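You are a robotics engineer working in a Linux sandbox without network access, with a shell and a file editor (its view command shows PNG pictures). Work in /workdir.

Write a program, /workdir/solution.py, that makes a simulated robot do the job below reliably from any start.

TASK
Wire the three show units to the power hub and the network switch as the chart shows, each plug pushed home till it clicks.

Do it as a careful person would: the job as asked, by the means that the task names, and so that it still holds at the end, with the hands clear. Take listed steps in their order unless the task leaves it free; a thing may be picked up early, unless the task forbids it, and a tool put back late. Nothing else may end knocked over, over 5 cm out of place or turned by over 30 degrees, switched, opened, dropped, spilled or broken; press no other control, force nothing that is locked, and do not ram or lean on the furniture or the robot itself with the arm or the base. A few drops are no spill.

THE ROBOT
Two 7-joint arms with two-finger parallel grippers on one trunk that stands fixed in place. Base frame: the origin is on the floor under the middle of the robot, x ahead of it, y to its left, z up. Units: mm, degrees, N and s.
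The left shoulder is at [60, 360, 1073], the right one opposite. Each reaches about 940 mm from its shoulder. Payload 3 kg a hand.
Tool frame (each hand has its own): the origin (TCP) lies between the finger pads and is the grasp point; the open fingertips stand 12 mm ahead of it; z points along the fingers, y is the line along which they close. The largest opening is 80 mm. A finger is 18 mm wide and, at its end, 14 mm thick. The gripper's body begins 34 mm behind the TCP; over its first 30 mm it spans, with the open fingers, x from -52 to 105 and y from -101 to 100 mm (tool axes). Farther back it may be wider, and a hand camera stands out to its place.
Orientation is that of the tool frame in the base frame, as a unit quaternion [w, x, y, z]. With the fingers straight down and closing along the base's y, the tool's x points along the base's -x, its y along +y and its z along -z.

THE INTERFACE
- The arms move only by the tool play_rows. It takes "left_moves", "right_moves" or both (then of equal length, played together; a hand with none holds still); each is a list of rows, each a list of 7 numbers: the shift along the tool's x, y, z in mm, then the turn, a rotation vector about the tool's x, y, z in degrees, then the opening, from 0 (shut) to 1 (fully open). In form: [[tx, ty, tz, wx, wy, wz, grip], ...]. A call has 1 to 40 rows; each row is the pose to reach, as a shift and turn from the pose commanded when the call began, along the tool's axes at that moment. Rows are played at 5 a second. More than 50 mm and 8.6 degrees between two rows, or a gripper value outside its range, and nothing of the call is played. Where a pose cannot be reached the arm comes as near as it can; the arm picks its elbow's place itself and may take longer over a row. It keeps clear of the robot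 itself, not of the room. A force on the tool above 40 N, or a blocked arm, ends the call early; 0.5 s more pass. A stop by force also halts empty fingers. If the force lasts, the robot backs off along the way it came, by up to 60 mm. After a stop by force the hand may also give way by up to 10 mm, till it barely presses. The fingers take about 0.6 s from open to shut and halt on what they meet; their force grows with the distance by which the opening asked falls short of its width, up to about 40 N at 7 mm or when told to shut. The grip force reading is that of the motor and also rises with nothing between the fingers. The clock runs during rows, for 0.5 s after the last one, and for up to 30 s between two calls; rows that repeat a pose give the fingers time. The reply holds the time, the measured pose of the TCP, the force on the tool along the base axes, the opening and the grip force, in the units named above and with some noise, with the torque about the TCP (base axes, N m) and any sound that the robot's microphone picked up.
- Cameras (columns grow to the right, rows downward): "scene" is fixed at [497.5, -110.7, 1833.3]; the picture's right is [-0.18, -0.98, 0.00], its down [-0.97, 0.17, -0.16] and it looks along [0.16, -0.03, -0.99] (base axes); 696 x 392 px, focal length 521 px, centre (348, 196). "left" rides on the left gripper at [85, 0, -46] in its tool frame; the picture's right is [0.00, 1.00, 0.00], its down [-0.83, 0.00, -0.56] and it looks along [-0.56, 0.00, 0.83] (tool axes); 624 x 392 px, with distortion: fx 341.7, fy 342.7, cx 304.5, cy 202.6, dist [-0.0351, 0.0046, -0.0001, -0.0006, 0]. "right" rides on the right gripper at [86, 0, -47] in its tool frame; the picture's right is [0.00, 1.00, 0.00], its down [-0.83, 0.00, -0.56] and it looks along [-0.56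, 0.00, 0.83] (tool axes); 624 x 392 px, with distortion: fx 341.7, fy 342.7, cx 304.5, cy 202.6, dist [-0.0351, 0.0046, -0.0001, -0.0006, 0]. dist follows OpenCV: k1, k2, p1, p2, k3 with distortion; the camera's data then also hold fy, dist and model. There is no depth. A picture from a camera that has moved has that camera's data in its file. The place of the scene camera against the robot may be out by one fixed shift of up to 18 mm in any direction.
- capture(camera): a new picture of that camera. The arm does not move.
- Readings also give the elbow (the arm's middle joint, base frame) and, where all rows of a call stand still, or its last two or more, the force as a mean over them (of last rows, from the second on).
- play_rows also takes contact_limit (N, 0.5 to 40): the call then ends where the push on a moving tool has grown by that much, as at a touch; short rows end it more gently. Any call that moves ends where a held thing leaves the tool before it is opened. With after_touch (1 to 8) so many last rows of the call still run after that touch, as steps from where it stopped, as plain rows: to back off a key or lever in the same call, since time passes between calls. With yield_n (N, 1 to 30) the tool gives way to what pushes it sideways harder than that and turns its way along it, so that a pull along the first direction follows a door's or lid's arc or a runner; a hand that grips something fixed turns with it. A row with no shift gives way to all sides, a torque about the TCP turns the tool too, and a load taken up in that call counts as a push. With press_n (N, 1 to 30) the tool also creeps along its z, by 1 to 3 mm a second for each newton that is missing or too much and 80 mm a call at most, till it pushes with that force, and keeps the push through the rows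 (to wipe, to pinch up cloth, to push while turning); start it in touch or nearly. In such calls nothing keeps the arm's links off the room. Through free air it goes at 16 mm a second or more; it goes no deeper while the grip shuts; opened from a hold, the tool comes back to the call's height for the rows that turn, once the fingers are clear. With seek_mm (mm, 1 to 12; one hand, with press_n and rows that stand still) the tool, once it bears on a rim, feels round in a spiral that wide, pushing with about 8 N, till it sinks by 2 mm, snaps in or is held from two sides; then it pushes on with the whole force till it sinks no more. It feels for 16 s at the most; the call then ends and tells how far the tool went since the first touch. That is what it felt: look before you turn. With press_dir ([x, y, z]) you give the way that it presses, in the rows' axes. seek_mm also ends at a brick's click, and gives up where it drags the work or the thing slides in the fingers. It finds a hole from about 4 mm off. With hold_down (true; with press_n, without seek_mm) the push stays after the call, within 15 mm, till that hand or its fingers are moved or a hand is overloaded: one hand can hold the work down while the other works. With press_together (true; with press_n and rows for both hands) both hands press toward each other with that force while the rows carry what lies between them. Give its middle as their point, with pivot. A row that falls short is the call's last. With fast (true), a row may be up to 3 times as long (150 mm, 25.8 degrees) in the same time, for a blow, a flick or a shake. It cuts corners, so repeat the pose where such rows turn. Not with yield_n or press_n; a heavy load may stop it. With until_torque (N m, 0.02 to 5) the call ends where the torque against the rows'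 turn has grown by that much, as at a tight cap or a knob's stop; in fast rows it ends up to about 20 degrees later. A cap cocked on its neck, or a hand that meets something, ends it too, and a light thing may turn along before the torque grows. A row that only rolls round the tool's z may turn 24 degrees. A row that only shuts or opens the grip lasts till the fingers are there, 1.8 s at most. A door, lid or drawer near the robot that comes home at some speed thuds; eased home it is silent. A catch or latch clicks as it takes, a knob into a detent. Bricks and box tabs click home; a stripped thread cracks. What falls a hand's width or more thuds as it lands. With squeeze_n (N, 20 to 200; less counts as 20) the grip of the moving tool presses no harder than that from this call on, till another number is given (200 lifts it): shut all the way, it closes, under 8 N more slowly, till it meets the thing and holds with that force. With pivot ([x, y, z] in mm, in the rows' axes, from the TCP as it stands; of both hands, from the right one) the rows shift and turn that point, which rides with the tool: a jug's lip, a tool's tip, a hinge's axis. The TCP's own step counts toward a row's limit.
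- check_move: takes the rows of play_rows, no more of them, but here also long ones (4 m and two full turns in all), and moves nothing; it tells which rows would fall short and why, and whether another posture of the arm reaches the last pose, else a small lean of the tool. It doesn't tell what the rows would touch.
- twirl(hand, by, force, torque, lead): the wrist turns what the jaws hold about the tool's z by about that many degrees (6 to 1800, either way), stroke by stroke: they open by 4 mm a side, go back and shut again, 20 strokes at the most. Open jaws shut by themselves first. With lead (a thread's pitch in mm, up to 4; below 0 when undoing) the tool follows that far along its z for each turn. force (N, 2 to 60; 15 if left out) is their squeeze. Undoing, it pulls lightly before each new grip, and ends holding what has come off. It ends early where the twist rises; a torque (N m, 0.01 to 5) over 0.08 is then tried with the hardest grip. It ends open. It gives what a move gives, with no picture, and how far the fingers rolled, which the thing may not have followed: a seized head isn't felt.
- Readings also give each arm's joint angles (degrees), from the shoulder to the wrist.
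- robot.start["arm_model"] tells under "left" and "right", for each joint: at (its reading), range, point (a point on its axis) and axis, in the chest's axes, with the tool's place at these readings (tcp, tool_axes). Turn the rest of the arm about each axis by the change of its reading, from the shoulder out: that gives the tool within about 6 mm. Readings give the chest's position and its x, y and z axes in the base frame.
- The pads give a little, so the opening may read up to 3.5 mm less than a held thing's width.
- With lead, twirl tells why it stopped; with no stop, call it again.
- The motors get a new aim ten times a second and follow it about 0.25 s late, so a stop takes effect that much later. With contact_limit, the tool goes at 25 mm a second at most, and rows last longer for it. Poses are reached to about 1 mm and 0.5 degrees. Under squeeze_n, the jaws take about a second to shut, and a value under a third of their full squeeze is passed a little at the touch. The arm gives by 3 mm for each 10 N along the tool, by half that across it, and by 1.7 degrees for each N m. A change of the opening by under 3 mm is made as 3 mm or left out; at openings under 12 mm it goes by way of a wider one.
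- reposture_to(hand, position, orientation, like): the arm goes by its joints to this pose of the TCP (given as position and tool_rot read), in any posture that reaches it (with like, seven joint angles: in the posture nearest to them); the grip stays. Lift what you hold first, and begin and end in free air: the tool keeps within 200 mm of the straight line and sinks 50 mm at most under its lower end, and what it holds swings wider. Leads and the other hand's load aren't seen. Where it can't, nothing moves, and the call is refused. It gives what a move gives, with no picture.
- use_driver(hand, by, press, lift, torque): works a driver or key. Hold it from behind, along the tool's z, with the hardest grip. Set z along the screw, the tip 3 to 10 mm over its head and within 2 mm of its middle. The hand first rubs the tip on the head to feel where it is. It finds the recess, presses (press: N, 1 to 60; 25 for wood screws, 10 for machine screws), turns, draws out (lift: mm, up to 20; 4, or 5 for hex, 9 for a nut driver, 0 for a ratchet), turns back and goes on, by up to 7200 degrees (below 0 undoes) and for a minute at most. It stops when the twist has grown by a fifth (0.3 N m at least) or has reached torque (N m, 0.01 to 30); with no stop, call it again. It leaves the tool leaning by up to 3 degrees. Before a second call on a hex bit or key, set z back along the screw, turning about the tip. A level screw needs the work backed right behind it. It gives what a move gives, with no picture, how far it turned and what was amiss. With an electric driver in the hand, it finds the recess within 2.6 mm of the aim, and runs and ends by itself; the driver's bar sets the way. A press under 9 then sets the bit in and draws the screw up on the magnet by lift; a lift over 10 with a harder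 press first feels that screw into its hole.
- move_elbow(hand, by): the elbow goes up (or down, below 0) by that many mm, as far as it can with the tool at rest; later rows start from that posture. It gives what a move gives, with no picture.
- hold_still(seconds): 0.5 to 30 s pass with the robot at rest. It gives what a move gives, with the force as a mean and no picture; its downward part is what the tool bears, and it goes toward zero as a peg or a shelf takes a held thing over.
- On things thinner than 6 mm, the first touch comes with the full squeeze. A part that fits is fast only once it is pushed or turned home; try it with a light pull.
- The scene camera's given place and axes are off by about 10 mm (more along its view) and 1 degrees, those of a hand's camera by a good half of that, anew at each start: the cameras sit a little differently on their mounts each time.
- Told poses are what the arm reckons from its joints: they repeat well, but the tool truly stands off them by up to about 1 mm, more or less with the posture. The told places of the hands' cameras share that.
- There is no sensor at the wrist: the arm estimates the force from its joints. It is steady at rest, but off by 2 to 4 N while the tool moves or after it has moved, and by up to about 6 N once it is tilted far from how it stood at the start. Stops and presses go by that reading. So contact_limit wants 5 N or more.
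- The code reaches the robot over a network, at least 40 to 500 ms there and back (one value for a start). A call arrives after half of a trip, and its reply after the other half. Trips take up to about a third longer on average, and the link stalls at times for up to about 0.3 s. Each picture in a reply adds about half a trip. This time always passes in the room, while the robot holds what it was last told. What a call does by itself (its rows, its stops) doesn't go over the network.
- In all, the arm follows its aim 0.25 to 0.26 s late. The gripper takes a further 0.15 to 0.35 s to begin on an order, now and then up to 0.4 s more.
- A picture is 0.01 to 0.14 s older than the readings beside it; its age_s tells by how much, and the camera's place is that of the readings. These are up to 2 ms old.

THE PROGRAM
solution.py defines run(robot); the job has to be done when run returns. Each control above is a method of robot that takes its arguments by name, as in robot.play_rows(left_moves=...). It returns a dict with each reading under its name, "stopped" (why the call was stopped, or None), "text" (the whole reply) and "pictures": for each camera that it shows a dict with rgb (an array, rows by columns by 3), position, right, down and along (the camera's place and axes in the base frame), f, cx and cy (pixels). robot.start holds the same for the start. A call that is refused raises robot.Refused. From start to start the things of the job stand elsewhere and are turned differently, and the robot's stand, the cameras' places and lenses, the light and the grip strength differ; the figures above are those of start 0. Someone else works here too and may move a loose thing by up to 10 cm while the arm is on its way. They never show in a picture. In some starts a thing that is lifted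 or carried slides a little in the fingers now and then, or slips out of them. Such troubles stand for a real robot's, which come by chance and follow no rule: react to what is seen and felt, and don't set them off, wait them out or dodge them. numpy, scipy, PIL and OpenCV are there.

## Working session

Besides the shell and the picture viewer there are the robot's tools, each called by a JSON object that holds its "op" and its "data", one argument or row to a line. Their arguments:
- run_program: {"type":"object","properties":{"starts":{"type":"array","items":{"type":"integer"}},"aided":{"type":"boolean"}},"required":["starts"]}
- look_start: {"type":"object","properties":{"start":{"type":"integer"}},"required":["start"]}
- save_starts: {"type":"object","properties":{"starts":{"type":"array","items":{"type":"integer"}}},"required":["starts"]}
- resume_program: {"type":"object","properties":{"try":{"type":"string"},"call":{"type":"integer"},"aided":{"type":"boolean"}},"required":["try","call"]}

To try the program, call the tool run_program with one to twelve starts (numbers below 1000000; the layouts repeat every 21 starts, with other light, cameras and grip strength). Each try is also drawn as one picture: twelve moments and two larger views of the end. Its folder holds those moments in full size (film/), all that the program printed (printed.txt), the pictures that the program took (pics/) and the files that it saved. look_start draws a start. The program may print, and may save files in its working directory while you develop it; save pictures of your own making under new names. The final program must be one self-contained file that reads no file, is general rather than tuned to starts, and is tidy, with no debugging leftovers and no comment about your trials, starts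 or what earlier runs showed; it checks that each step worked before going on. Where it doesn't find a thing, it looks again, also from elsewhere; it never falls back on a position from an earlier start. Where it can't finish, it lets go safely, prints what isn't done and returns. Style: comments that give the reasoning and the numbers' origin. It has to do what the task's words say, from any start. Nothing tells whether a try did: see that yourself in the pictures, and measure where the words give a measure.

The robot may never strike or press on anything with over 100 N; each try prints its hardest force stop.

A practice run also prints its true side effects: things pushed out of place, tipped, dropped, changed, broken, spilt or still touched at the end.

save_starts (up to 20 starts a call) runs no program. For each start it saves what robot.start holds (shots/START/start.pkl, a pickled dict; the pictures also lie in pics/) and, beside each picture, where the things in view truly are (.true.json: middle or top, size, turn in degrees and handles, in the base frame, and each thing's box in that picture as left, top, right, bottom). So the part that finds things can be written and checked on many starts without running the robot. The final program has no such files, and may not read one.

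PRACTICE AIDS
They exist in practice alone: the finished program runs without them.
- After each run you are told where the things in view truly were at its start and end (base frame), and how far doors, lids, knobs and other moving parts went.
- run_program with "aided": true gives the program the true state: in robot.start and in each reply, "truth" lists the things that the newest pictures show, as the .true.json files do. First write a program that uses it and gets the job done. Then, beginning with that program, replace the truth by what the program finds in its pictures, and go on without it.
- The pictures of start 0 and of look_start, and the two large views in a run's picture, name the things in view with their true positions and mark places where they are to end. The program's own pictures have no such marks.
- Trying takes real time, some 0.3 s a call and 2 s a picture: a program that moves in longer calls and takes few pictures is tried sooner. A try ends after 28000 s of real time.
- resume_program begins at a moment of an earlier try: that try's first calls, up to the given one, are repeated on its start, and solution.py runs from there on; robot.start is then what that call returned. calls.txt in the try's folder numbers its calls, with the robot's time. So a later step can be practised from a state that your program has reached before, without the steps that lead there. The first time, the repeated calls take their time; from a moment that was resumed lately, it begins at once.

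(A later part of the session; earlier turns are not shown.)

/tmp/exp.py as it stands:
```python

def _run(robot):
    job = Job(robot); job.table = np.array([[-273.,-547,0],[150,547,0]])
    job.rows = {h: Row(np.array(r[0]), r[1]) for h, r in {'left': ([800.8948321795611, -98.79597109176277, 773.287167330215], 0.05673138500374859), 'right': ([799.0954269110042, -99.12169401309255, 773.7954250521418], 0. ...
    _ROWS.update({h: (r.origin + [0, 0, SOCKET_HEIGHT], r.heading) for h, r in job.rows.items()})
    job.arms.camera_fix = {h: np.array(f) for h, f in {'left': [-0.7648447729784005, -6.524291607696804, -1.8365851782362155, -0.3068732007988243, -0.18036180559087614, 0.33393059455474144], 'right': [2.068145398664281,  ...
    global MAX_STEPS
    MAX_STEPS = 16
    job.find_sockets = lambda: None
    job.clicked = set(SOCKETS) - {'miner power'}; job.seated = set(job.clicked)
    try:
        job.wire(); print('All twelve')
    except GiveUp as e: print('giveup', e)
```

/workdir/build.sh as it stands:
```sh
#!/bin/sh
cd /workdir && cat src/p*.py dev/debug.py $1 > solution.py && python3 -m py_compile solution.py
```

```bash
cd /workdir && sed -i 's/MAX_STEPS = 16/MAX_STEPS = 5/' /tmp/exp.py && ./build.sh /tmp/exp.py
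```

```text
(no output)
```

{"op": "resume_program", "data": {
  "try": "056_start335",
  "call": 499
}}

```text
start 335: the program ran to its end; ended at 1156 s after 181 calls; force stops 0; side effects: none; picture: runs/058_start335/film.png
truly, at the start (base frame, mm): red power lead middle [753.0, 133.0, 743.0]; red power plug middle [765.0, 310.0, 745.0], turned -1.0 degrees; red power plug middle [735.0, -44.0, 745.0], turned 175.0 degrees; blue network lead middle [602.0, -211.0, 743.0]; blue network plug middle [623.0, -389.0, 746.0], turned -173.0 degrees; blue network plug middle [581.0, -32.0, 746.0], turned 7.0 degrees; white power lead middle [724.0, 186.0, 743.0]; white power plug middle [690.0, 3.0, 745.0], turned 168.0 degrees; white power plug middle [748.0, 370.0, 745.0], turned -6.0 degrees; yellow network lead middle [662.0, -198.0, 743.0]; yellow network plug middle [664.0, 59.0, 746.0], turned -1.0 degrees; yellow network plug middle [660.0, -456.0, 746.0], turned 179.0 degrees; black power lead middle [706.0, -17.0, 742.0]; black power plug middle [656.0, 274.0, 745.0], turned 10.0 degrees; black power plug middle [756.0, -309.0, 745.0], turned -170.0 degrees; green network lead middle [728.0, -336.0, 743.0]
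truly, at the end (base frame, mm): red power lead middle [703.0, 102.0, 762.0]; red power plug middle [788.0, 190.0, 774.0], turned -90.0 degrees; red power plug middle [788.0, 64.0, 774.0], turned -89.0 degrees; blue network lead middle [707.0, -325.0, 759.0]; blue network plug middle [788.0, -429.0, 775.0], turned -94.0 degrees; blue network plug middle [788.0, -263.0, 775.0], turned -92.0 degrees; white power lead middle [710.0, 45.0, 758.0]; white power plug middle [788.0, -76.0, 774.0], turned -91.0 degrees; white power plug middle [788.0, 150.0, 774.0], turned -89.0 degrees; yellow network lead middle [704.0, -163.0, 763.0]; yellow network plug middle [789.0, 16.0, 775.0], turned -89.0 degrees; yellow network plug middle [789.0, -349.0, 775.0], turned -92.0 degrees; black power lead middle [700.0, 4.0, 751.0]; black power plug middle [788.0, 230.0, 774.0], turned -90.0 degrees; black power plug middle [788.0, -216.0, 774.0], turned -90.0 degrees; green network lead middle [704.0, -254.0, 757.0]
```

```bash
cd /workdir && grep -E "^##|heard" runs/058_start335/log.txt | cut -c1-170; mkdir -p src_059 && cp src/*.py src_059/ && cat src/p*.py > solution.py && python3 -m py_compile solution.py
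```

```text
## [12 t=874] step right black[673.8 -294.1 745.3] h-88 t0.0 r0 m0.10 -> miner power c0.0
## [19 t=886] measured black[674.5 -292.5 746.9] h-90 t-1.7 r0 m0.39
## [20 t=886] grasp right [674.4 -302.2 756.6] h-90 p2 r-0 w10.2 q2.0 move c14.4
## [42 t=919] step right black[681.5 -300.9 745.3] h-84 t0.0 r0 m0.34 -> miner power c0.0
## [49 t=929] measured None
## [61 t=942] step right black[681.0 -300.1 745.3] h-84 t0.0 r0 m0.05 -> miner power c0.0
## [68 t=954] measured black[677.6 -297.7 750.9] h-85 t5.9 r0 m0.28
## [69 t=954] grasp right [678.3 -305.7 758.7] h-85 p16 r-0 w10.2 q5.0 move c11.8
## [85 t=982] step right black[658.2 -286.1 745.3] h-64 t0.0 r0 m0.78 -> miner power c0.0
## [92 t=994] measured black[657.5 -286.0 745.0] h-65 t1.1 r0 m0.73
## [93 t=994] grasp right [654.5 -283.1 755.2] h-65 p5 r8 w10.2 q1.6 DIRECT c1.8
101 press right {'seek_mm': 5, 'press_n': 27} t 1019.7 [784.7, -215.9, 784.0] F [-0.6, 0.0, 1.6] gap 8.8 ['the right tool went since the first touch: [9.1, -0.2, -0.7]', 
## [175 t=1148] inspected {'hub 5 V': -0.4, 'hub 12 V': 0.4, 'hub 19 V': -0.5, 'server power': 0.6, 'server network': -0.8, 'node network': -1.0, 'node power': -1.0, 'min
## [175 t=1148] All twelve
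## [181 t=1155] END real 394 cpu 17
```

{"op": "run_program", "data": {
  "starts": [347,348,349,350,351,352,353,354,355,356,357,358]
}}

```text
start 347: the program ran to its end; ended at 1032 s after 481 calls; force stops 1, the hardest at 40 N; side effects: none; picture: runs/059_start347/film.png
truly, at the start (base frame, mm): red power lead middle [764.0, 319.0, 743.0]; red power plug middle [795.0, 494.0, 745.0], turned -10.0 degrees; red power plug middle [733.0, 144.0, 745.0], turned 170.0 degrees; blue network lead middle [605.0, -151.0, 743.0]; blue network plug middle [612.0, -331.0, 746.0], turned -178.0 degrees; blue network plug middle [600.0, 28.0, 746.0], turned 2.0 degrees; white power lead middle [640.0, 267.0, 743.0]; white power plug middle [581.0, 92.0, 745.0], turned 154.0 degrees; white power plug middle [674.0, 449.0, 745.0], turned -7.0 degrees; yellow network lead middle [664.0, -12.0, 743.0]; yellow network plug middle [659.0, 245.0, 746.0], turned 1.0 degrees; yellow network plug middle [669.0, -270.0, 746.0], turned -179.0 degrees; black power lead middle [611.0, 182.0, 742.0]; black power plug middle [626.0, 475.0, 745.0], turned -6.0 degrees; black power plug middle [641.0, -111.0, 745.0], turned -167.0 degrees; green network lead middle [729.0, -166.0, 743.0]
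truly, at the end (base frame, mm): red power lead middle [697.0, 278.0, 755.0]; red power plug middle [788.0, 340.0, 774.0], turned -90.0 degrees; red power plug middle [788.0, 214.0, 774.0], turned -90.0 degrees; blue network lead middle [701.0, -194.0, 762.0]; blue network plug middle [790.0, -280.0, 775.0], turned -90.0 degrees; blue network plug middle [790.0, -114.0, 775.0], turned -90.0 degrees; white power lead middle [707.0, 189.0, 761.0]; white power plug middle [788.0, 74.0, 774.0], turned -90.0 degrees; white power plug middle [788.0, 300.0, 773.0], turned -89.0 degrees; yellow network lead middle [695.0, -17.0, 755.0]; yellow network plug middle [790.0, 166.0, 775.0], turned -90.0 degrees; yellow network plug middle [789.0, -200.0, 775.0], turned -90.0 degrees; black power lead middle [688.0, 157.0, 755.0]; black power plug middle [788.0, 380.0, 774.0], turned -90.0 degrees; black power plug middle [788.0, -66.0, 774.0], turned -90.0 degrees; green network lead middle [704.0, -106.0, 757.0]
All twelve plugs clicked and were seen home.

start 348: the program ran to its end; ended at 856 s after 392 calls; force stops 0; side effects: none; picture: runs/059_start348/film.png
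truly, at the start (base frame, mm): red power lead middle [772.0, 146.0, 743.0]; red power plug middle [767.0, 324.0, 745.0], turned 2.0 degrees; red power plug middle [777.0, -32.0, 745.0], turned -178.0 degrees; blue network lead middle [583.0, -213.0, 743.0]; blue network plug middle [606.0, -391.0, 746.0], turned -173.0 degrees; blue network plug middle [560.0, -35.0, 746.0], turned 7.0 degrees; white power lead middle [692.0, 177.0, 743.0]; white power plug middle [689.0, -9.0, 745.0], turned 179.0 degrees; white power plug middle [694.0, 363.0, 745.0], turned -1.0 degrees; yellow network lead middle [639.0, -142.0, 743.0]; yellow network plug middle [612.0, 114.0, 746.0], turned 4.0 degrees; yellow network plug middle [674.0, -397.0, 746.0], turned -172.0 degrees; black power lead middle [601.0, -19.0, 742.0]; black power plug middle [593.0, 276.0, 745.0], turned 2.0 degrees; black power plug middle [612.0, -315.0, 745.0], turned -178.0 degrees; green network lead middle [697.0, -319.0, 743.0]
truly, at the end (base frame, mm): red power lead middle [705.0, 100.0, 759.0]; red power plug middle [788.0, 190.0, 774.0], turned -90.0 degrees; red power plug middle [788.0, 64.0, 774.0], turned -90.0 degrees; blue network lead middle [701.0, -344.0, 762.0]; blue network plug middle [790.0, -430.0, 775.0], turned -90.0 degrees; blue network plug middle [789.0, -264.0, 775.0], turned -90.0 degrees; white power lead middle [710.0, 45.0, 757.0]; white power plug middle [788.0, -76.0, 774.0], turned -90.0 degrees; white power plug middle [788.0, 150.0, 774.0], turned -90.0 degrees; yellow network lead middle [695.0, -166.0, 756.0]; yellow network plug middle [790.0, 16.0, 775.0], turned -90.0 degrees; yellow network plug middle [789.0, -350.0, 775.0], turned -90.0 degrees;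 black power lead middle [688.0, 7.0, 753.0]; black power plug middle [788.0, 230.0, 774.0], turned -90.0 degrees; black power plug middle [788.0, -216.0, 774.0], turned -90.0 degrees; green network lead middle [704.0, -256.0, 757.0]
All twelve plugs clicked and were seen home.

start 349: the program ran to its end; ended at 959 s after 510 calls; force stops 1, the hardest at 40 N; side effects: none; picture: runs/059_start349/film.png
truly, at the start (base frame, mm): red power lead middle [763.0, 291.0, 743.0]; red power plug middle [768.0, 469.0, 745.0], turned -2.0 degrees; red power plug middle [757.0, 114.0, 745.0], turned 178.0 degrees; blue network lead middle [590.0, -83.0, 744.0]; blue network plug middle [585.0, -262.0, 746.0], turned 178.0 degrees; blue network plug middle [601.0, 96.0, 747.0], turned -6.0 degrees; white power lead middle [694.0, 311.0, 743.0]; white power plug middle [703.0, 126.0, 745.0], turned -177.0 degrees; white power plug middle [685.0, 497.0, 745.0], turned 3.0 degrees; yellow network lead middle [701.0, -17.0, 743.0]; yellow network plug middle [674.0, 235.0, 746.0], turned -2.0 degrees; yellow network plug middle [759.0, -266.0, 746.0], turned -170.0 degrees; black power lead middle [601.0, -17.0, 742.0]; black power plug middle [572.0, 278.0, 745.0], turned 6.0 degrees; black power plug middle [629.0, -311.0, 745.0], turned -174.0 degrees; green network lead middle [691.0, -156.0, 744.0]
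truly, at the end (base frame, mm): red power lead middle [705.0, 251.0, 759.0]; red power plug middle [788.0, 340.0, 774.0], turned -90.0 degrees; red power plug middle [788.0, 214.0, 774.0], turned -89.0 degrees; blue network lead middle [701.0, -194.0, 762.0]; blue network plug middle [790.0, -280.0, 775.0], turned -90.0 degrees; blue network plug middle [790.0, -114.0, 775.0], turned -90.0 degrees; white power lead middle [710.0, 195.0, 757.0]; white power plug middle [788.0, 74.0, 774.0], turned -90.0 degrees; white power plug middle [788.0, 300.0, 774.0], turned -90.0 degrees; yellow network lead middle [695.0, -17.0, 756.0]; yellow network plug middle [790.0, 166.0, 775.0], turned -90.0 degrees; yellow network plug middle [790.0, -200.0, 775.0], turned -90.0 degrees; black power lead middle [689.0, 157.0, 753.0]; black power plug middle [788.0, 380.0, 774.0], turned -90.0 degrees; black power plug middle [788.0, -66.0, 774.0], turned -90.0 degrees; green network lead middle [704.0, -105.0, 757.0]
All twelve plugs clicked and were seen home.

start 350: the program ran to its end; ended at 996 s after 514 calls; force stops 1, the hardest at 40 N; side effects: none; picture: runs/059_start350/film.png
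truly, at the start (base frame, mm): red power lead middle [730.0, 256.0, 743.0]; red power plug middle [728.0, 434.0, 745.0], turned 1.0 degrees; red power plug middle [732.0, 79.0, 745.0], turned -179.0 degrees; blue network lead middle [690.0, -256.0, 743.0]; blue network plug middle [685.0, -435.0, 746.0], turned 178.0 degrees; blue network plug middle [695.0, -77.0, 746.0], turned -2.0 degrees; white power lead middle [684.0, 219.0, 743.0]; white power plug middle [674.0, 34.0, 745.0], turned 177.0 degrees; white power plug middle [694.0, 405.0, 745.0], turned -3.0 degrees; yellow network lead middle [654.0, -90.0, 743.0]; yellow network plug middle [664.0, 167.0, 746.0], turned -2.0 degrees; yellow network plug middle [643.0, -347.0, 746.0], turned 178.0 degrees; black power lead middle [600.0, 30.0, 742.0]; black power plug middle [629.0, 324.0, 745.0], turned -6.0 degrees; black power plug middle [571.0, -265.0, 745.0], turned 174.0 degrees; green network lead middle [744.0, -264.0, 743.0]
truly, at the end (base frame, mm): red power lead middle [704.0, 202.0, 757.0]; red power plug middle [788.0, 290.0, 774.0], turned -90.0 degrees; red power plug middle [788.0, 164.0, 774.0], turned -89.0 degrees; blue network lead middle [702.0, -243.0, 759.0]; blue network plug middle [790.0, -330.0, 775.0], turned -90.0 degrees; blue network plug middle [789.0, -164.0, 775.0], turned -90.0 degrees; white power lead middle [711.0, 145.0, 756.0]; white power plug middle [788.0, 24.0, 774.0], turned -90.0 degrees; white power plug middle [788.0, 250.0, 774.0], turned -89.0 degrees; yellow network lead middle [695.0, -67.0, 757.0]; yellow network plug middle [790.0, 116.0, 775.0], turned -90.0 degrees; yellow network plug middle [790.0, -250.0, 775.0], turned -90.0 degrees; black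 power lead middle [690.0, 107.0, 752.0]; black power plug middle [788.0, 330.0, 774.0], turned -90.0 degrees; black power plug middle [788.0, -116.0, 774.0], turned -90.0 degrees; green network lead middle [704.0, -156.0, 757.0]
All twelve plugs clicked and were seen home.

start 351: the program ran to its end; ended at 809 s after 439 calls; force stops 1, the hardest at 40 N; side effects: none; picture: runs/059_start351/film.png
truly, at the start (base frame, mm): red power lead middle [746.0, 302.0, 743.0]; red power plug middle [746.0, 480.0, 745.0], turned 0.0 degrees; red power plug middle [746.0, 124.0, 745.0], turned 180.0 degrees; blue network lead middle [580.0, -136.0, 743.0]; blue network plug middle [594.0, -315.0, 746.0], turned -175.0 degrees; blue network plug middle [567.0, 43.0, 746.0], turned 4.0 degrees; white power lead middle [703.0, 209.0, 743.0]; white power plug middle [673.0, 25.0, 745.0], turned 169.0 degrees; white power plug middle [725.0, 393.0, 745.0], turned -6.0 degrees; yellow network lead middle [659.0, -11.0, 743.0]; yellow network plug middle [666.0, 247.0, 746.0], turned -2.0 degrees; yellow network plug middle [651.0, -268.0, 746.0], turned 178.0 degrees; black power lead middle [594.0, 80.0, 742.0]; black power plug middle [593.0, 376.0, 745.0], turned 0.0 degrees; black power plug middle [595.0, -215.0, 745.0], turned -178.0 degrees; green network lead middle [681.0, -216.0, 743.0]
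truly, at the end (base frame, mm): red power lead middle [704.0, 201.0, 758.0]; red power plug middle [788.0, 290.0, 774.0], turned -90.0 degrees; red power plug middle [788.0, 164.0, 774.0], turned -89.0 degrees; blue network lead middle [701.0, -244.0, 762.0]; blue network plug middle [790.0, -330.0, 775.0], turned -90.0 degrees; blue network plug middle [790.0, -164.0, 775.0], turned -90.0 degrees; white power lead middle [711.0, 146.0, 756.0]; white power plug middle [788.0, 24.0, 774.0], turned -90.0 degrees; white power plug middle [788.0, 250.0, 774.0], turned -90.0 degrees; yellow network lead middle [695.0, -67.0, 755.0]; yellow network plug middle [790.0, 116.0, 775.0], turned -90.0 degrees; yellow network plug middle [790.0, -250.0, 775.0], turned -90.0 degrees; black power lead middle [688.0, 106.0, 753.0]; black power plug middle [788.0, 330.0, 774.0], turned -90.0 degrees; black power plug middle [788.0, -116.0, 774.0], turned -90.0 degrees; green network lead middle [704.0, -156.0, 757.0]
All twelve plugs clicked and were seen home.

start 352: the program ran to its end; ended at 994 s after 452 calls; force stops 2, the hardest at 40 N; side effects: none; picture: runs/059_start352/film.png
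truly, at the start (base frame, mm): red power lead middle [761.0, 303.0, 743.0]; red power plug middle [792.0, 478.0, 745.0], turned -10.0 degrees; red power plug middle [730.0, 128.0, 745.0], turned 170.0 degrees; blue network lead middle [665.0, -152.0, 743.0]; blue network plug middle [625.0, -327.0, 746.0], turned 168.0 degrees; blue network plug middle [695.0, 25.0, 746.0], turned -6.0 degrees; white power lead middle [631.0, 169.0, 743.0]; white power plug middle [602.0, -14.0, 745.0], turned 171.0 degrees; white power plug middle [660.0, 352.0, 745.0], turned -9.0 degrees; yellow network lead middle [656.0, -7.0, 744.0]; yellow network plug middle [664.0, 249.0, 746.0], turned -7.0 degrees; yellow network plug middle [673.0, -264.0, 747.0], turned -173.0 degrees; black power lead middle [597.0, 114.0, 742.0]; black power plug middle [577.0, 409.0, 745.0], turned 4.0 degrees; black power plug middle [619.0, -181.0, 745.0], turned -176.0 degrees; green network lead middle [757.0, -200.0, 743.0]
truly, at the end (base frame, mm): red power lead middle [698.0, 280.0, 756.0]; red power plug middle [788.0, 340.0, 774.0], turned -90.0 degrees; red power plug middle [788.0, 214.0, 774.0], turned -90.0 degrees; blue network lead middle [702.0, -193.0, 759.0]; blue network plug middle [790.0, -280.0, 775.0], turned -90.0 degrees; blue network plug middle [790.0, -114.0, 775.0], turned -90.0 degrees; white power lead middle [707.0, 188.0, 760.0]; white power plug middle [788.0, 74.0, 774.0], turned -90.0 degrees; white power plug middle [788.0, 300.0, 774.0], turned -90.0 degrees; yellow network lead middle [695.0, -16.0, 756.0]; yellow network plug middle [790.0, 166.0, 775.0], turned -90.0 degrees; yellow network plug middle [790.0, -200.0, 775.0], turned -90.0 degrees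; black power lead middle [688.0, 158.0, 754.0]; black power plug middle [788.0, 380.0, 774.0], turned -90.0 degrees; black power plug middle [788.0, -66.0, 774.0], turned -90.0 degrees; green network lead middle [704.0, -106.0, 756.0]
All twelve plugs clicked and were seen home.

start 353: the program ran to its end; ended at 975 s after 521 calls; force stops 1, the hardest at 40 N; side effects: none; picture: runs/059_start353/film.png
truly, at the start (base frame, mm): red power lead middle [728.0, 298.0, 743.0]; red power plug middle [740.0, 475.0, 745.0], turned -1.0 degrees; red power plug middle [700.0, 123.0, 745.0], turned 166.0 degrees; blue network lead middle [773.0, -253.0, 743.0]; blue network plug middle [777.0, -432.0, 746.0], turned -177.0 degrees; blue network plug middle [785.0, -74.0, 746.0], turned -8.0 degrees; white power lead middle [630.0, 236.0, 743.0]; white power plug middle [607.0, 51.0, 745.0], turned 173.0 degrees; white power plug middle [654.0, 420.0, 745.0], turned -7.0 degrees; yellow network lead middle [766.0, 92.0, 744.0]; yellow network plug middle [792.0, 348.0, 747.0], turned -5.0 degrees; yellow network plug middle [756.0, -165.0, 748.0], turned -177.0 degrees; black power lead middle [656.0, 150.0, 742.0]; black power plug middle [696.0, 443.0, 745.0], turned -8.0 degrees; black power plug middle [616.0, -143.0, 745.0], turned 172.0 degrees; green network lead middle [666.0, -226.0, 743.0]
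truly, at the end (base frame, mm): red power lead middle [697.0, 231.0, 757.0]; red power plug middle [788.0, 290.0, 774.0], turned -90.0 degrees; red power plug middle [788.0, 164.0, 774.0], turned -90.0 degrees; blue network lead middle [702.0, -244.0, 758.0]; blue network plug middle [789.0, -330.0, 775.0], turned -90.0 degrees; blue network plug middle [789.0, -164.0, 775.0], turned -90.0 degrees; white power lead middle [707.0, 139.0, 762.0]; white power plug middle [788.0, 24.0, 774.0], turned -90.0 degrees; white power plug middle [788.0, 250.0, 774.0], turned -90.0 degrees; yellow network lead middle [694.0, -66.0, 756.0]; yellow network plug middle [789.0, 116.0, 775.0], turned -90.0 degrees; yellow network plug middle [789.0, -249.0, 775.0], turned -91.0 degrees; black power lead middle [689.0, 108.0, 753.0]; black power plug middle [788.0, 330.0, 774.0], turned -90.0 degrees; black power plug middle [788.0, -116.0, 774.0], turned -90.0 degrees; green network lead middle [703.0, -156.0, 759.0]
All twelve plugs clicked and were seen home.

start 354: the program ran to its end; ended at 1038 s after 486 calls; force stops 0; side effects: none; picture: runs/059_start354/film.png
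truly, at the start (base frame, mm): red power lead middle [758.0, 185.0, 743.0]; red power plug middle [758.0, 363.0, 745.0], turned 0.0 degrees; red power plug middle [758.0, 8.0, 745.0], turned -180.0 degrees; blue network lead middle [617.0, -268.0, 746.0]; blue network plug middle [579.0, -439.0, 747.0], turned 111.0 degrees; blue network plug middle [712.0, -120.0, 747.0], turned 46.0 degrees; white power lead middle [693.0, 144.0, 743.0]; white power plug middle [707.0, -41.0, 745.0], turned -176.0 degrees; white power plug middle [679.0, 330.0, 745.0], turned 4.0 degrees; yellow network lead middle [641.0, -159.0, 743.0]; yellow network plug middle [667.0, 96.0, 746.0], turned -5.0 degrees; yellow network plug middle [637.0, -416.0, 746.0], turned -176.0 degrees; black power lead middle [610.0, -15.0, 742.0]; black power plug middle [638.0, 279.0, 745.0], turned -6.0 degrees; black power plug middle [581.0, -309.0, 745.0], turned 173.0 degrees; green network lead middle [742.0, -338.0, 743.0]
truly, at the end (base frame, mm): red power lead middle [705.0, 101.0, 759.0]; red power plug middle [788.0, 190.0, 774.0], turned -90.0 degrees; red power plug middle [788.0, 64.0, 774.0], turned -90.0 degrees; blue network lead middle [702.0, -344.0, 757.0]; blue network plug middle [790.0, -430.0, 775.0], turned -90.0 degrees; blue network plug middle [790.0, -264.0, 775.0], turned -90.0 degrees; white power lead middle [710.0, 44.0, 756.0]; white power plug middle [788.0, -76.0, 774.0], turned -91.0 degrees; white power plug middle [788.0, 150.0, 774.0], turned -90.0 degrees; yellow network lead middle [694.0, -167.0, 757.0]; yellow network plug middle [790.0, 16.0, 775.0], turned -90.0 degrees; yellow network plug middle [790.0, -350.0, 775.0], turned -90.0 degrees;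 black power lead middle [688.0, 7.0, 753.0]; black power plug middle [788.0, 230.0, 774.0], turned -90.0 degrees; black power plug middle [788.0, -216.0, 774.0], turned -90.0 degrees; green network lead middle [704.0, -256.0, 760.0]
All twelve plugs clicked and were seen home.

start 355: the program ran to its end; ended at 865 s after 427 calls; force stops 0; side effects: none; picture: runs/059_start355/film.png
truly, at the start (base frame, mm): red power lead middle [741.0, 255.0, 743.0]; red power plug middle [749.0, 433.0, 745.0], turned -2.0 degrees; red power plug middle [734.0, 78.0, 745.0], turned 178.0 degrees; blue network lead middle [669.0, -182.0, 745.0]; blue network plug middle [647.0, -360.0, 746.0], turned 176.0 degrees; blue network plug middle [713.0, -9.0, 747.0], turned -18.0 degrees; white power lead middle [610.0, 204.0, 743.0]; white power plug middle [571.0, 22.0, 745.0], turned 168.0 degrees; white power plug middle [650.0, 385.0, 745.0], turned -11.0 degrees; yellow network lead middle [676.0, -153.0, 743.0]; yellow network plug middle [673.0, 103.0, 746.0], turned -6.0 degrees; yellow network plug middle [681.0, -409.0, 746.0], turned -179.0 degrees; black power lead middle [610.0, 16.0, 743.0]; black power plug middle [594.0, 308.0, 745.0], turned 19.0 degrees; black power plug middle [593.0, -279.0, 745.0], turned 177.0 degrees; green network lead middle [759.0, -211.0, 743.0]
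truly, at the end (base frame, mm): red power lead middle [697.0, 233.0, 757.0]; red power plug middle [788.0, 290.0, 774.0], turned -90.0 degrees; red power plug middle [788.0, 164.0, 774.0], turned -90.0 degrees; blue network lead middle [702.0, -243.0, 759.0]; blue network plug middle [790.0, -330.0, 775.0], turned -90.0 degrees; blue network plug middle [789.0, -164.0, 775.0], turned -90.0 degrees; white power lead middle [707.0, 139.0, 762.0]; white power plug middle [788.0, 24.0, 774.0], turned -90.0 degrees; white power plug middle [788.0, 250.0, 774.0], turned -90.0 degrees; yellow network lead middle [695.0, -67.0, 756.0]; yellow network plug middle [790.0, 116.0, 775.0], turned -90.0 degrees; yellow network plug middle [790.0, -250.0, 775.0], turned -90.0 degrees; black power lead middle [688.0, 108.0, 755.0]; black power plug middle [788.0, 330.0, 774.0], turned -90.0 degrees; black power plug middle [788.0, -116.0, 774.0], turned -91.0 degrees; green network lead middle [704.0, -156.0, 757.0]
All twelve plugs clicked and were seen home.

start 356: the program ran to its end; ended at 1170 s after 509 calls; force stops 0; side effects: none; picture: runs/059_start356/film.png
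truly, at the start (base frame, mm): red power lead middle [753.0, 133.0, 743.0]; red power plug middle [765.0, 310.0, 745.0], turned -1.0 degrees; red power plug middle [735.0, -44.0, 745.0], turned 175.0 degrees; blue network lead middle [602.0, -211.0, 743.0]; blue network plug middle [623.0, -389.0, 746.0], turned -173.0 degrees; blue network plug middle [581.0, -32.0, 746.0], turned 7.0 degrees; white power lead middle [724.0, 186.0, 743.0]; white power plug middle [690.0, 3.0, 745.0], turned 168.0 degrees; white power plug middle [748.0, 370.0, 745.0], turned -6.0 degrees; yellow network lead middle [662.0, -198.0, 743.0]; yellow network plug middle [664.0, 59.0, 746.0], turned -1.0 degrees; yellow network plug middle [660.0, -456.0, 746.0], turned 179.0 degrees; black power lead middle [706.0, -17.0, 742.0]; black power plug middle [656.0, 274.0, 745.0], turned 10.0 degrees; black power plug middle [756.0, -309.0, 745.0], turned -170.0 degrees; green network lead middle [728.0, -336.0, 743.0]
truly, at the end (base frame, mm): red power lead middle [704.0, 102.0, 761.0]; red power plug middle [788.0, 64.0, 774.0], turned -89.0 degrees; blue network lead middle [701.0, -344.0, 763.0]; blue network plug middle [790.0, -430.0, 775.0], turned -90.0 degrees; blue network plug middle [790.0, -264.0, 775.0], turned -90.0 degrees; white power lead middle [710.0, 45.0, 757.0]; white power plug middle [788.0, -76.0, 774.0], turned -91.0 degrees; yellow network lead middle [695.0, -166.0, 757.0]; yellow network plug middle [790.0, 16.0, 775.0], turned -90.0 degrees; yellow network plug middle [790.0, -350.0, 775.0], turned -90.0 degrees; black power lead middle [689.0, 8.0, 752.0]; black power plug middle [788.0, 230.0, 774.0], turned -90.0 degrees; black power plug middle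 [788.0, -216.0, 774.0], turned -90.0 degrees; green network lead middle [704.0, -256.0, 756.0]; green network plug middle [789.0, -124.0, 775.0], turned -90.0 degrees; green network plug middle [789.0, -390.0, 774.0], turned -90.0 degrees
All twelve plugs clicked and were seen home.

start 357: the program ran to its end; ended at 1063 s after 572 calls; force stops 1, the hardest at 40 N; side effects: none; picture: runs/059_start357/film.png
truly, at the start (base frame, mm): red power lead middle [715.0, 140.0, 744.0]; red power plug middle [664.0, 310.0, 745.0], turned 12.0 degrees; red power plug middle [756.0, -32.0, 745.0], turned -173.0 degrees; blue network lead middle [642.0, -355.0, 744.0]; blue network plug middle [688.0, -528.0, 746.0], turned -168.0 degrees; blue network plug middle [582.0, -186.0, 747.0], turned 23.0 degrees; white power lead middle [713.0, 102.0, 744.0]; white power plug middle [652.0, -73.0, 746.0], turned 162.0 degrees; white power plug middle [764.0, 281.0, 745.0], turned -10.0 degrees; yellow network lead middle [731.0, -223.0, 744.0]; yellow network plug middle [662.0, 24.0, 746.0], turned 17.0 degrees; yellow network plug middle [767.0, -475.0, 746.0], turned -178.0 degrees; black power lead middle [626.0, -93.0, 742.0]; black power plug middle [634.0, 201.0, 745.0], turned -2.0 degrees; black power plug middle [609.0, -386.0, 745.0], turned 179.0 degrees; green network lead middle [736.0, -307.0, 743.0]
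truly, at the end (base frame, mm): red power lead middle [697.0, 132.0, 757.0]; red power plug middle [788.0, 64.0, 774.0], turned -90.0 degrees; blue network lead middle [701.0, -344.0, 763.0]; blue network plug middle [790.0, -430.0, 775.0], turned -90.0 degrees; blue network plug middle [790.0, -264.0, 775.0], turned -90.0 degrees; white power lead middle [707.0, 39.0, 759.0]; white power plug middle [788.0, -76.0, 773.0], turned -91.0 degrees; yellow network lead middle [695.0, -166.0, 755.0]; yellow network plug middle [790.0, 16.0, 775.0], turned -90.0 degrees; yellow network plug middle [789.0, -350.0, 775.0], turned -91.0 degrees; black power lead middle [688.0, 7.0, 755.0]; black power plug middle [788.0, -216.0, 774.0], turned -91.0 degrees; green network lead middle [704.0, -256.0, 757.0]; green network plug middle [790.0, -124.0, 775.0], turned -90.0 degrees; green network plug middle [790.0, -390.0, 775.0], turned -90.0 degrees
All twelve plugs clicked and were seen home.

start 358: the program ran to its end; ended at 797 s after 419 calls; force stops 0; side effects: none; picture: runs/059_start358/film.png
truly, at the start (base frame, mm): red power lead middle [716.0, 273.0, 744.0]; red power plug middle [639.0, 432.0, 745.0], turned 29.0 degrees; red power plug middle [750.0, 103.0, 745.0], turned 178.0 degrees; blue network lead middle [616.0, -217.0, 744.0]; blue network plug middle [714.0, -365.0, 746.0], turned -137.0 degrees; blue network plug middle [562.0, -48.0, 747.0], turned 9.0 degrees; white power lead middle [698.0, 242.0, 743.0]; white power plug middle [697.0, 57.0, 745.0], turned -171.0 degrees; white power plug middle [703.0, 427.0, 745.0], turned 6.0 degrees; yellow network lead middle [626.0, 41.0, 745.0]; yellow network plug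 middle [569.0, 290.0, 746.0], turned 11.0 degrees; yellow network plug middle [735.0, -189.0, 747.0], turned -139.0 degrees; black power lead middle [593.0, 14.0, 742.0]; black power plug middle [629.0, 307.0, 745.0], turned -7.0 degrees; black power plug middle [556.0, -279.0, 745.0], turned 173.0 degrees; green network lead middle [657.0, -213.0, 744.0]
truly, at the end (base frame, mm): red power lead middle [704.0, 200.0, 760.0]; red power plug middle [788.0, 290.0, 774.0], turned -90.0 degrees; red power plug middle [788.0, 164.0, 774.0], turned -89.0 degrees; blue network lead middle [701.0, -244.0, 762.0]; blue network plug middle [790.0, -330.0, 775.0], turned -90.0 degrees; blue network plug middle [790.0, -164.0, 775.0], turned -90.0 degrees; white power lead middle [710.0, 145.0, 756.0]; white power plug middle [788.0, 24.0, 774.0], turned -90.0 degrees; white power plug middle [788.0, 250.0, 774.0], turned -90.0 degrees; yellow network lead middle [695.0, -66.0, 756.0]; yellow network plug middle [790.0, 116.0, 775.0], turned -90.0 degrees; yellow network plug middle [789.0, -250.0, 775.0], turned -91.0 degrees; black power lead middle [689.0, 106.0, 753.0]; black power plug middle [788.0, 330.0, 774.0], turned -90.0 degrees; black power plug middle [788.0, -116.0, 774.0], turned -90.0 degrees; green network lead middle [704.0, -155.0, 757.0]
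All twelve plugs clicked and were seen home.
```

{"op": "run_program", "data": {
  "starts": [359,360,361,362,363,364,365,366,367]
}}

```text
start 359: the program ran to its end; ended at 905 s after 468 calls; force stops 0; side effects: none; picture: runs/060_start359/film.png
truly, at the start (base frame, mm): red power lead middle [745.0, 241.0, 743.0]; red power plug middle [731.0, 418.0, 745.0], turned 5.0 degrees; red power plug middle [759.0, 64.0, 745.0], turned -175.0 degrees; blue network lead middle [719.0, -237.0, 745.0]; blue network plug middle [694.0, -414.0, 746.0], turned -180.0 degrees; blue network plug middle [784.0, -72.0, 747.0], turned -28.0 degrees; white power lead middle [683.0, 218.0, 743.0]; white power plug middle [672.0, 33.0, 745.0], turned 178.0 degrees; white power plug middle [687.0, 404.0, 745.0], turned 0.0 degrees; yellow network lead middle [630.0, -37.0, 744.0]; yellow network plug middle [665.0, 218.0, 746.0], turned -6.0 degrees; yellow network plug middle [587.0, -291.0, 747.0], turned 172.0 degrees; black power lead middle [594.0, -64.0, 742.0]; black power plug middle [553.0, 229.0, 745.0], turned 8.0 degrees; black power plug middle [638.0, -355.0, 745.0], turned -177.0 degrees; green network lead middle [743.0, -172.0, 743.0]
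truly, at the end (base frame, mm): red power lead middle [704.0, 201.0, 759.0]; red power plug middle [788.0, 290.0, 774.0], turned -90.0 degrees; red power plug middle [788.0, 164.0, 774.0], turned -89.0 degrees; blue network lead middle [702.0, -244.0, 757.0]; blue network plug middle [789.0, -330.0, 774.0], turned -90.0 degrees; blue network plug middle [790.0, -164.0, 775.0], turned -90.0 degrees; white power lead middle [710.0, 145.0, 756.0]; white power plug middle [788.0, 24.0, 773.0], turned -90.0 degrees; white power plug middle [788.0, 250.0, 774.0], turned -90.0 degrees; yellow network lead middle [694.0, -68.0, 757.0]; yellow network plug middle [790.0, 116.0, 775.0], turned -90.0 degrees; yellow network plug middle [790.0, -250.0, 775.0], turned -90.0 degrees; black power lead middle [689.0, 108.0, 753.0]; black power plug middle [788.0, 330.0, 774.0], turned -90.0 degrees; black power plug middle [788.0, -116.0, 774.0], turned -90.0 degrees; green network lead middle [703.0, -156.0, 759.0]
All twelve plugs clicked and were seen home.

start 360: the program ran to its end; ended at 924 s after 444 calls; force stops 1, the hardest at 40 N; side effects: none; picture: runs/060_start360/film.png
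truly, at the start (base frame, mm): red power lead middle [755.0, 310.0, 743.0]; red power plug middle [751.0, 488.0, 745.0], turned 1.0 degrees; red power plug middle [759.0, 133.0, 745.0], turned -179.0 degrees; blue network lead middle [625.0, -146.0, 744.0]; blue network plug middle [655.0, -323.0, 746.0], turned -174.0 degrees; blue network plug middle [588.0, 29.0, 746.0], turned 11.0 degrees; white power lead middle [689.0, 274.0, 743.0]; white power plug middle [673.0, 89.0, 745.0], turned 175.0 degrees; white power plug middle [705.0, 459.0, 745.0], turned -5.0 degrees; yellow network lead middle [659.0, 57.0, 743.0]; yellow network plug middle [648.0, 314.0, 746.0], turned 3.0 degrees; yellow network plug middle [671.0, -200.0, 746.0], turned -177.0 degrees; black power lead middle [616.0, 87.0, 742.0]; black power plug middle [617.0, 382.0, 745.0], turned -1.0 degrees; black power plug middle [608.0, -208.0, 745.0], turned 178.0 degrees; green network lead middle [732.0, -141.0, 743.0]
truly, at the end (base frame, mm): red power lead middle [697.0, 281.0, 756.0]; red power plug middle [788.0, 340.0, 774.0], turned -90.0 degrees; red power plug middle [788.0, 214.0, 774.0], turned -89.0 degrees; blue network lead middle [701.0, -194.0, 763.0]; blue network plug middle [790.0, -280.0, 775.0], turned -90.0 degrees; blue network plug middle [790.0, -114.0, 775.0], turned -90.0 degrees; white power lead middle [707.0, 189.0, 759.0]; white power plug middle [788.0, 74.0, 774.0], turned -90.0 degrees; white power plug middle [788.0, 300.0, 774.0], turned -90.0 degrees; yellow network lead middle [695.0, -16.0, 756.0]; yellow network plug middle [790.0, 166.0, 775.0], turned -90.0 degrees; yellow network plug middle [790.0, -200.0, 775.0], turned -90.0 degrees; black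 power lead middle [688.0, 156.0, 755.0]; black power plug middle [788.0, 380.0, 774.0], turned -90.0 degrees; black power plug middle [788.0, -66.0, 774.0], turned -90.0 degrees; green network lead middle [704.0, -106.0, 757.0]
All twelve plugs clicked and were seen home.

start 361: the program ran to its end; ended at 1034 s after 520 calls; force stops 1, the hardest at 40 N; side effects: none; picture: runs/060_start361/film.png
truly, at the start (base frame, mm): red power lead middle [693.0, 144.0, 744.0]; red power plug middle [627.0, 310.0, 746.0], turned 22.0 degrees; red power plug middle [753.0, -23.0, 745.0], turned -159.0 degrees; blue network lead middle [682.0, -369.0, 743.0]; blue network plug middle [666.0, -548.0, 746.0], turned 176.0 degrees; blue network plug middle [697.0, -191.0, 746.0], turned -5.0 degrees; white power lead middle [624.0, 142.0, 744.0]; white power plug middle [576.0, -37.0, 746.0], turned 166.0 degrees; white power plug middle [668.0, 323.0, 745.0], turned -10.0 degrees; yellow network lead middle [616.0, -75.0, 743.0]; yellow network plug middle [576.0, 180.0, 746.0], turned 8.0 degrees; yellow network plug middle [654.0, -329.0, 746.0], turned -171.0 degrees; black power lead middle [654.0, -149.0, 744.0]; black power plug middle [593.0, 140.0, 745.0], turned 22.0 degrees; black power plug middle [686.0, -443.0, 746.0], turned -176.0 degrees; green network lead middle [758.0, -332.0, 743.0]
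truly, at the end (base frame, mm): red power lead middle [697.0, 132.0, 757.0]; red power plug middle [788.0, 190.0, 774.0], turned -90.0 degrees; red power plug middle [788.0, 64.0, 774.0], turned -89.0 degrees; blue network lead middle [702.0, -344.0, 759.0]; blue network plug middle [790.0, -430.0, 775.0], turned -90.0 degrees; blue network plug middle [789.0, -264.0, 775.0], turned -90.0 degrees; white power lead middle [707.0, 39.0, 760.0]; white power plug middle [788.0, -76.0, 774.0], turned -91.0 degrees; white power plug middle [788.0, 150.0, 774.0], turned -90.0 degrees; yellow network lead middle [695.0, -167.0, 757.0]; yellow network plug middle [790.0, 16.0, 775.0], turned -90.0 degrees; yellow network plug middle [790.0, -350.0, 775.0], turned -90.0 degrees; black power lead middle [693.0, 5.0, 757.0]; black power plug middle [788.0, 230.0, 774.0], turned 90.0 degrees; black power plug middle [788.0, -216.0, 774.0], turned 90.0 degrees; green network lead middle [704.0, -256.0, 758.0]
All twelve plugs clicked and were seen home.

start 362: the program ran to its end; ended at 889 s after 462 calls; force stops 0; side effects: none; picture: runs/060_start362/film.png
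truly, at the start (base frame, mm): red power lead middle [706.0, 279.0, 743.0]; red power plug middle [730.0, 456.0, 745.0], turned -8.0 degrees; red power plug middle [682.0, 103.0, 745.0], turned 172.0 degrees; blue network lead middle [678.0, -263.0, 743.0]; blue network plug middle [635.0, -436.0, 746.0], turned 161.0 degrees; blue network plug middle [700.0, -85.0, 746.0], turned -3.0 degrees; white power lead middle [589.0, 156.0, 744.0]; white power plug middle [607.0, -28.0, 746.0], turned -173.0 degrees; white power plug middle [573.0, 341.0, 745.0], turned 4.0 degrees; yellow network lead middle [658.0, 31.0, 743.0]; yellow network plug middle [671.0, 288.0, 746.0], turned -3.0 degrees; yellow network plug middle [645.0, -227.0, 746.0], turned 177.0 degrees; black power lead middle [593.0, -21.0, 742.0]; black power plug middle [628.0, 273.0, 745.0], turned -5.0 degrees; black power plug middle [560.0, -315.0, 745.0], turned 174.0 degrees; green network lead middle [760.0, -163.0, 743.0]
truly, at the end (base frame, mm): red power lead middle [697.0, 232.0, 757.0]; red power plug middle [788.0, 290.0, 774.0], turned -90.0 degrees; red power plug middle [788.0, 164.0, 774.0], turned -90.0 degrees; blue network lead middle [701.0, -244.0, 763.0]; blue network plug middle [790.0, -330.0, 775.0], turned -90.0 degrees; blue network plug middle [790.0, -164.0, 775.0], turned -90.0 degrees; white power lead middle [707.0, 138.0, 761.0]; white power plug middle [788.0, 24.0, 774.0], turned -90.0 degrees; white power plug middle [788.0, 250.0, 774.0], turned -90.0 degrees; yellow network lead middle [695.0, -67.0, 755.0]; yellow network plug middle [790.0, 116.0, 775.0], turned -90.0 degrees; yellow network plug middle [790.0, -250.0, 775.0], turned -90.0 degrees;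 black power lead middle [688.0, 107.0, 755.0]; black power plug middle [788.0, 330.0, 774.0], turned -90.0 degrees; black power plug middle [788.0, -116.0, 774.0], turned -90.0 degrees; green network lead middle [704.0, -156.0, 757.0]
All twelve plugs clicked and were seen home.

start 363: the program ran to its end; ended at 1289 s after 542 calls; force stops 1, the hardest at 40 N; side effects: none; picture: runs/060_start363/film.png
truly, at the start (base frame, mm): red power lead middle [741.0, 295.0, 743.0]; red power plug middle [726.0, 472.0, 745.0], turned 5.0 degrees; red power plug middle [756.0, 118.0, 745.0], turned -175.0 degrees; blue network lead middle [616.0, -182.0, 744.0]; blue network plug middle [663.0, -355.0, 746.0], turned -166.0 degrees; blue network plug middle [579.0, -7.0, 747.0], turned 7.0 degrees; white power lead middle [662.0, 252.0, 743.0]; white power plug middle [655.0, 67.0, 745.0], turned 173.0 degrees; white power plug middle [646.0, 437.0, 745.0], turned 8.0 degrees; yellow network lead middle [734.0, -4.0, 745.0]; yellow network plug middle [696.0, 251.0, 747.0], turned 98.0 degrees; yellow network plug middle [775.0, -259.0, 747.0], turned 118.0 degrees; black power lead middle [599.0, 51.0, 742.0]; black power plug middle [591.0, 346.0, 745.0], turned 4.0 degrees; black power plug middle [571.0, -240.0, 745.0], turned 171.0 degrees; green network lead middle [760.0, -203.0, 744.0]
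truly, at the end (base frame, mm): red power lead middle [697.0, 284.0, 757.0]; red power plug middle [788.0, 340.0, 774.0], turned -90.0 degrees; red power plug middle [788.0, 214.0, 774.0], turned -89.0 degrees; blue network lead middle [701.0, -193.0, 762.0]; blue network plug middle [789.0, -280.0, 775.0], turned -90.0 degrees; blue network plug middle [790.0, -114.0, 775.0], turned -90.0 degrees; white power lead middle [707.0, 189.0, 761.0]; white power plug middle [788.0, 74.0, 774.0], turned -90.0 degrees; white power plug middle [788.0, 300.0, 774.0], turned -90.0 degrees; yellow network lead middle [698.0, -18.0, 756.0]; yellow network plug middle [790.0, 166.0, 775.0], turned -90.0 degrees; yellow network plug middle [790.0, -200.0, 775.0], turned -90.0 degrees; black power lead middle [688.0, 157.0, 755.0]; black power plug middle [788.0, 380.0, 774.0], turned -90.0 degrees; black power plug middle [788.0, -66.0, 774.0], turned -91.0 degrees; green network lead middle [705.0, -107.0, 755.0]
All twelve plugs clicked and were seen home.

start 364: the program ran to its end; ended at 1225 s after 527 calls; force stops 0; side effects: none; picture: runs/060_start364/film.png
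truly, at the start (base frame, mm): red power lead middle [758.0, 311.0, 743.0]; red power plug middle [760.0, 489.0, 745.0], turned 0.0 degrees; red power plug middle [757.0, 133.0, 745.0], turned 180.0 degrees; blue network lead middle [681.0, -180.0, 743.0]; blue network plug middle [682.0, -359.0, 746.0], turned -180.0 degrees; blue network plug middle [681.0, 0.0, 746.0], turned 0.0 degrees; white power lead middle [676.0, 281.0, 743.0]; white power plug middle [690.0, 96.0, 745.0], turned -176.0 degrees; white power plug middle [662.0, 466.0, 745.0], turned 4.0 degrees; yellow network lead middle [658.0, -3.0, 743.0]; yellow network plug middle [653.0, 254.0, 746.0], turned 5.0 degrees; yellow network plug middle [647.0, -260.0, 746.0], turned 177.0 degrees; black power lead middle [625.0, 153.0, 742.0]; black power plug middle [623.0, 449.0, 745.0], turned 1.0 degrees; black power plug middle [628.0, -143.0, 745.0], turned -179.0 degrees; green network lead middle [790.0, -253.0, 745.0]
truly, at the end (base frame, mm): red power lead middle [697.0, 281.0, 757.0]; blue network lead middle [702.0, -194.0, 758.0]; blue network plug middle [790.0, -280.0, 775.0], turned -90.0 degrees; blue network plug middle [790.0, -114.0, 775.0], turned -90.0 degrees; white power lead middle [707.0, 190.0, 759.0]; white power plug middle [788.0, 74.0, 774.0], turned -89.0 degrees; yellow network lead middle [695.0, -16.0, 757.0]; yellow network plug middle [790.0, 166.0, 775.0], turned -90.0 degrees; yellow network plug middle [790.0, -200.0, 775.0], turned -90.0 degrees; black power lead middle [689.0, 157.0, 756.0]; black power plug middle [788.0, -66.0, 774.0], turned -90.0 degrees; green network lead middle [704.0, -106.0, 757.0]; green network plug middle [790.0, 26.0, 775.0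], turned -90.0 degrees; green network plug middle [790.0, -240.0, 775.0], turned -90.0 degrees
All twelve plugs clicked and were seen home.

start 365: the program ran to its end; ended at 834 s after 419 calls; force stops 0; side effects: none; picture: runs/060_start365/film.png
truly, at the start (base frame, mm): red power lead middle [776.0, 271.0, 743.0]; red power plug middle [821.0, 443.0, 745.0], turned -14.0 degrees; red power plug middle [735.0, 98.0, 745.0], turned 166.0 degrees; blue network lead middle [674.0, -189.0, 743.0]; blue network plug middle [655.0, -367.0, 746.0], turned 178.0 degrees; blue network plug middle [691.0, -10.0, 746.0], turned -1.0 degrees; white power lead middle [662.0, 238.0, 743.0]; white power plug middle [674.0, 53.0, 745.0], turned -176.0 degrees; white power plug middle [650.0, 423.0, 745.0], turned 4.0 degrees; yellow network lead middle [570.0, 45.0, 744.0]; yellow network plug middle [554.0, 300.0, 746.0], turned 0.0 degrees; yellow network plug middle [553.0, -206.0, 746.0], turned 163.0 degrees; black power lead middle [620.0, 9.0, 742.0]; black power plug middle [623.0, 303.0, 745.0], turned 10.0 degrees; black power plug middle [620.0, -286.0, 745.0], turned 180.0 degrees; green network lead middle [655.0, -157.0, 745.0]
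truly, at the end (base frame, mm): red power lead middle [704.0, 201.0, 761.0]; red power plug middle [788.0, 290.0, 774.0], turned -90.0 degrees; red power plug middle [788.0, 164.0, 774.0], turned -88.0 degrees; blue network lead middle [707.0, -233.0, 758.0]; blue network plug middle [790.0, -330.0, 775.0], turned -90.0 degrees; blue network plug middle [790.0, -164.0, 775.0], turned -90.0 degrees; white power lead middle [710.0, 145.0, 757.0]; white power plug middle [788.0, 24.0, 774.0], turned -90.0 degrees; white power plug middle [788.0, 250.0, 773.0], turned -90.0 degrees; yellow network lead middle [696.0, -73.0, 755.0]; yellow network plug middle [790.0, 116.0, 775.0], turned -90.0 degrees; yellow network plug middle [789.0, -250.0, 775.0], turned -90.0 degrees; black power lead middle [689.0, 106.0, 753.0]; black power plug middle [788.0, 330.0, 774.0], turned -90.0 degrees; black power plug middle [788.0, -116.0, 774.0], turned -90.0 degrees; green network lead middle [705.0, -155.0, 759.0]
All twelve plugs clicked and were seen home.

start 366: the program ran to its end; ended at 1223 s after 559 calls; force stops 1, the hardest at 40 N; side effects: none; picture: runs/060_start366/film.png
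truly, at the start (base frame, mm): red power lead middle [763.0, 249.0, 743.0]; red power plug middle [767.0, 427.0, 745.0], turned -1.0 degrees; red power plug middle [758.0, 71.0, 745.0], turned 179.0 degrees; blue network lead middle [739.0, -229.0, 770.0]; blue network plug middle [661.0, -385.0, 747.0], turned 159.0 degrees; blue network plug middle [837.0, -88.0, 810.0], turned -39.0 degrees; white power lead middle [642.0, 177.0, 743.0]; white power plug middle [648.0, -7.0, 745.0], turned -167.0 degrees; white power plug middle [667.0, 361.0, 745.0], turned -11.0 degrees; yellow network lead middle [704.0, 43.0, 743.0]; yellow network plug middle [746.0, 297.0, 746.0], turned -9.0 degrees; yellow network plug middle [662.0, -211.0, 746.0], turned 170.0 degrees; black power lead middle [634.0, -107.0, 743.0]; black power plug middle [607.0, 184.0, 745.0], turned 23.0 degrees; black power plug middle [631.0, -402.0, 745.0], turned -177.0 degrees; green network lead middle [620.0, -125.0, 745.0]
truly, at the end (base frame, mm): red power lead middle [697.0, 232.0, 756.0]; red power plug middle [788.0, 164.0, 774.0], turned -89.0 degrees; blue network lead middle [702.0, -244.0, 757.0]; blue network plug middle [790.0, -330.0, 775.0], turned -90.0 degrees; blue network plug middle [789.0, -164.0, 775.0], turned -90.0 degrees; white power lead middle [708.0, 132.0, 759.0]; white power plug middle [788.0, 24.0, 774.0], turned 90.0 degrees; yellow network lead middle [695.0, -67.0, 756.0]; yellow network plug middle [790.0, 116.0, 775.0], turned -90.0 degrees; yellow network plug middle [789.0, -250.0, 775.0], turned -90.0 degrees; black power lead middle [696.0, 114.0, 754.0]; black power plug middle [788.0, -116.0, 774.0], turned -90.0 degrees; green network lead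 middle [702.0, -155.0, 762.0]; green network plug middle [790.0, -24.0, 775.0], turned -90.0 degrees; green network plug middle [790.0, -290.0, 775.0], turned -90.0 degrees
All twelve plugs clicked and were seen home.

start 367: the program ran to its end; ended at 967 s after 494 calls; force stops 0; side effects: none; picture: runs/060_start367/film.png
truly, at the start (base frame, mm): red power lead middle [748.0, 203.0, 743.0]; red power plug middle [740.0, 380.0, 745.0], turned 2.0 degrees; red power plug middle [755.0, 25.0, 745.0], turned -178.0 degrees; blue network lead middle [600.0, -157.0, 743.0]; blue network plug middle [621.0, -335.0, 746.0], turned -173.0 degrees; blue network plug middle [580.0, 21.0, 750.0], turned 7.0 degrees; white power lead middle [706.0, 198.0, 743.0]; white power plug middle [712.0, 12.0, 745.0], turned -178.0 degrees; white power plug middle [700.0, 384.0, 745.0], turned 2.0 degrees; yellow network lead middle [661.0, -9.0, 743.0]; yellow network plug middle [664.0, 249.0, 746.0], turned -1.0 degrees; yellow network plug middle [658.0, -266.0, 746.0], turned 179.0 degrees; black power lead middle [568.0, -47.0, 742.0]; black power plug middle [616.0, 245.0, 745.0], turned -6.0 degrees; black power plug middle [553.0, -339.0, 745.0], turned -172.0 degrees; green network lead middle [725.0, -265.0, 743.0]
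truly, at the end (base frame, mm): red power lead middle [704.0, 152.0, 758.0]; red power plug middle [788.0, 240.0, 774.0], turned -90.0 degrees; red power plug middle [788.0, 114.0, 774.0], turned -89.0 degrees; blue network lead middle [701.0, -293.0, 763.0]; blue network plug middle [790.0, -380.0, 775.0], turned -90.0 degrees; blue network plug middle [790.0, -214.0, 775.0], turned -90.0 degrees; white power lead middle [710.0, 96.0, 756.0]; white power plug middle [788.0, -26.0, 773.0], turned -91.0 degrees; white power plug middle [788.0, 200.0, 774.0], turned -90.0 degrees; yellow network lead middle [695.0, -117.0, 755.0]; yellow network plug middle [790.0, 66.0, 775.0], turned -90.0 degrees; yellow network plug middle [790.0, -300.0, 775.0], turned -90.0 degrees; black power lead middle [689.0, 56.0, 753.0]; black power plug middle [788.0, 280.0, 774.0], turned -90.0 degrees; black power plug middle [788.0, -166.0, 774.0], turned -91.0 degrees; green network lead middle [704.0, -206.0, 757.0]
All twelve plugs clicked and were seen home.
```

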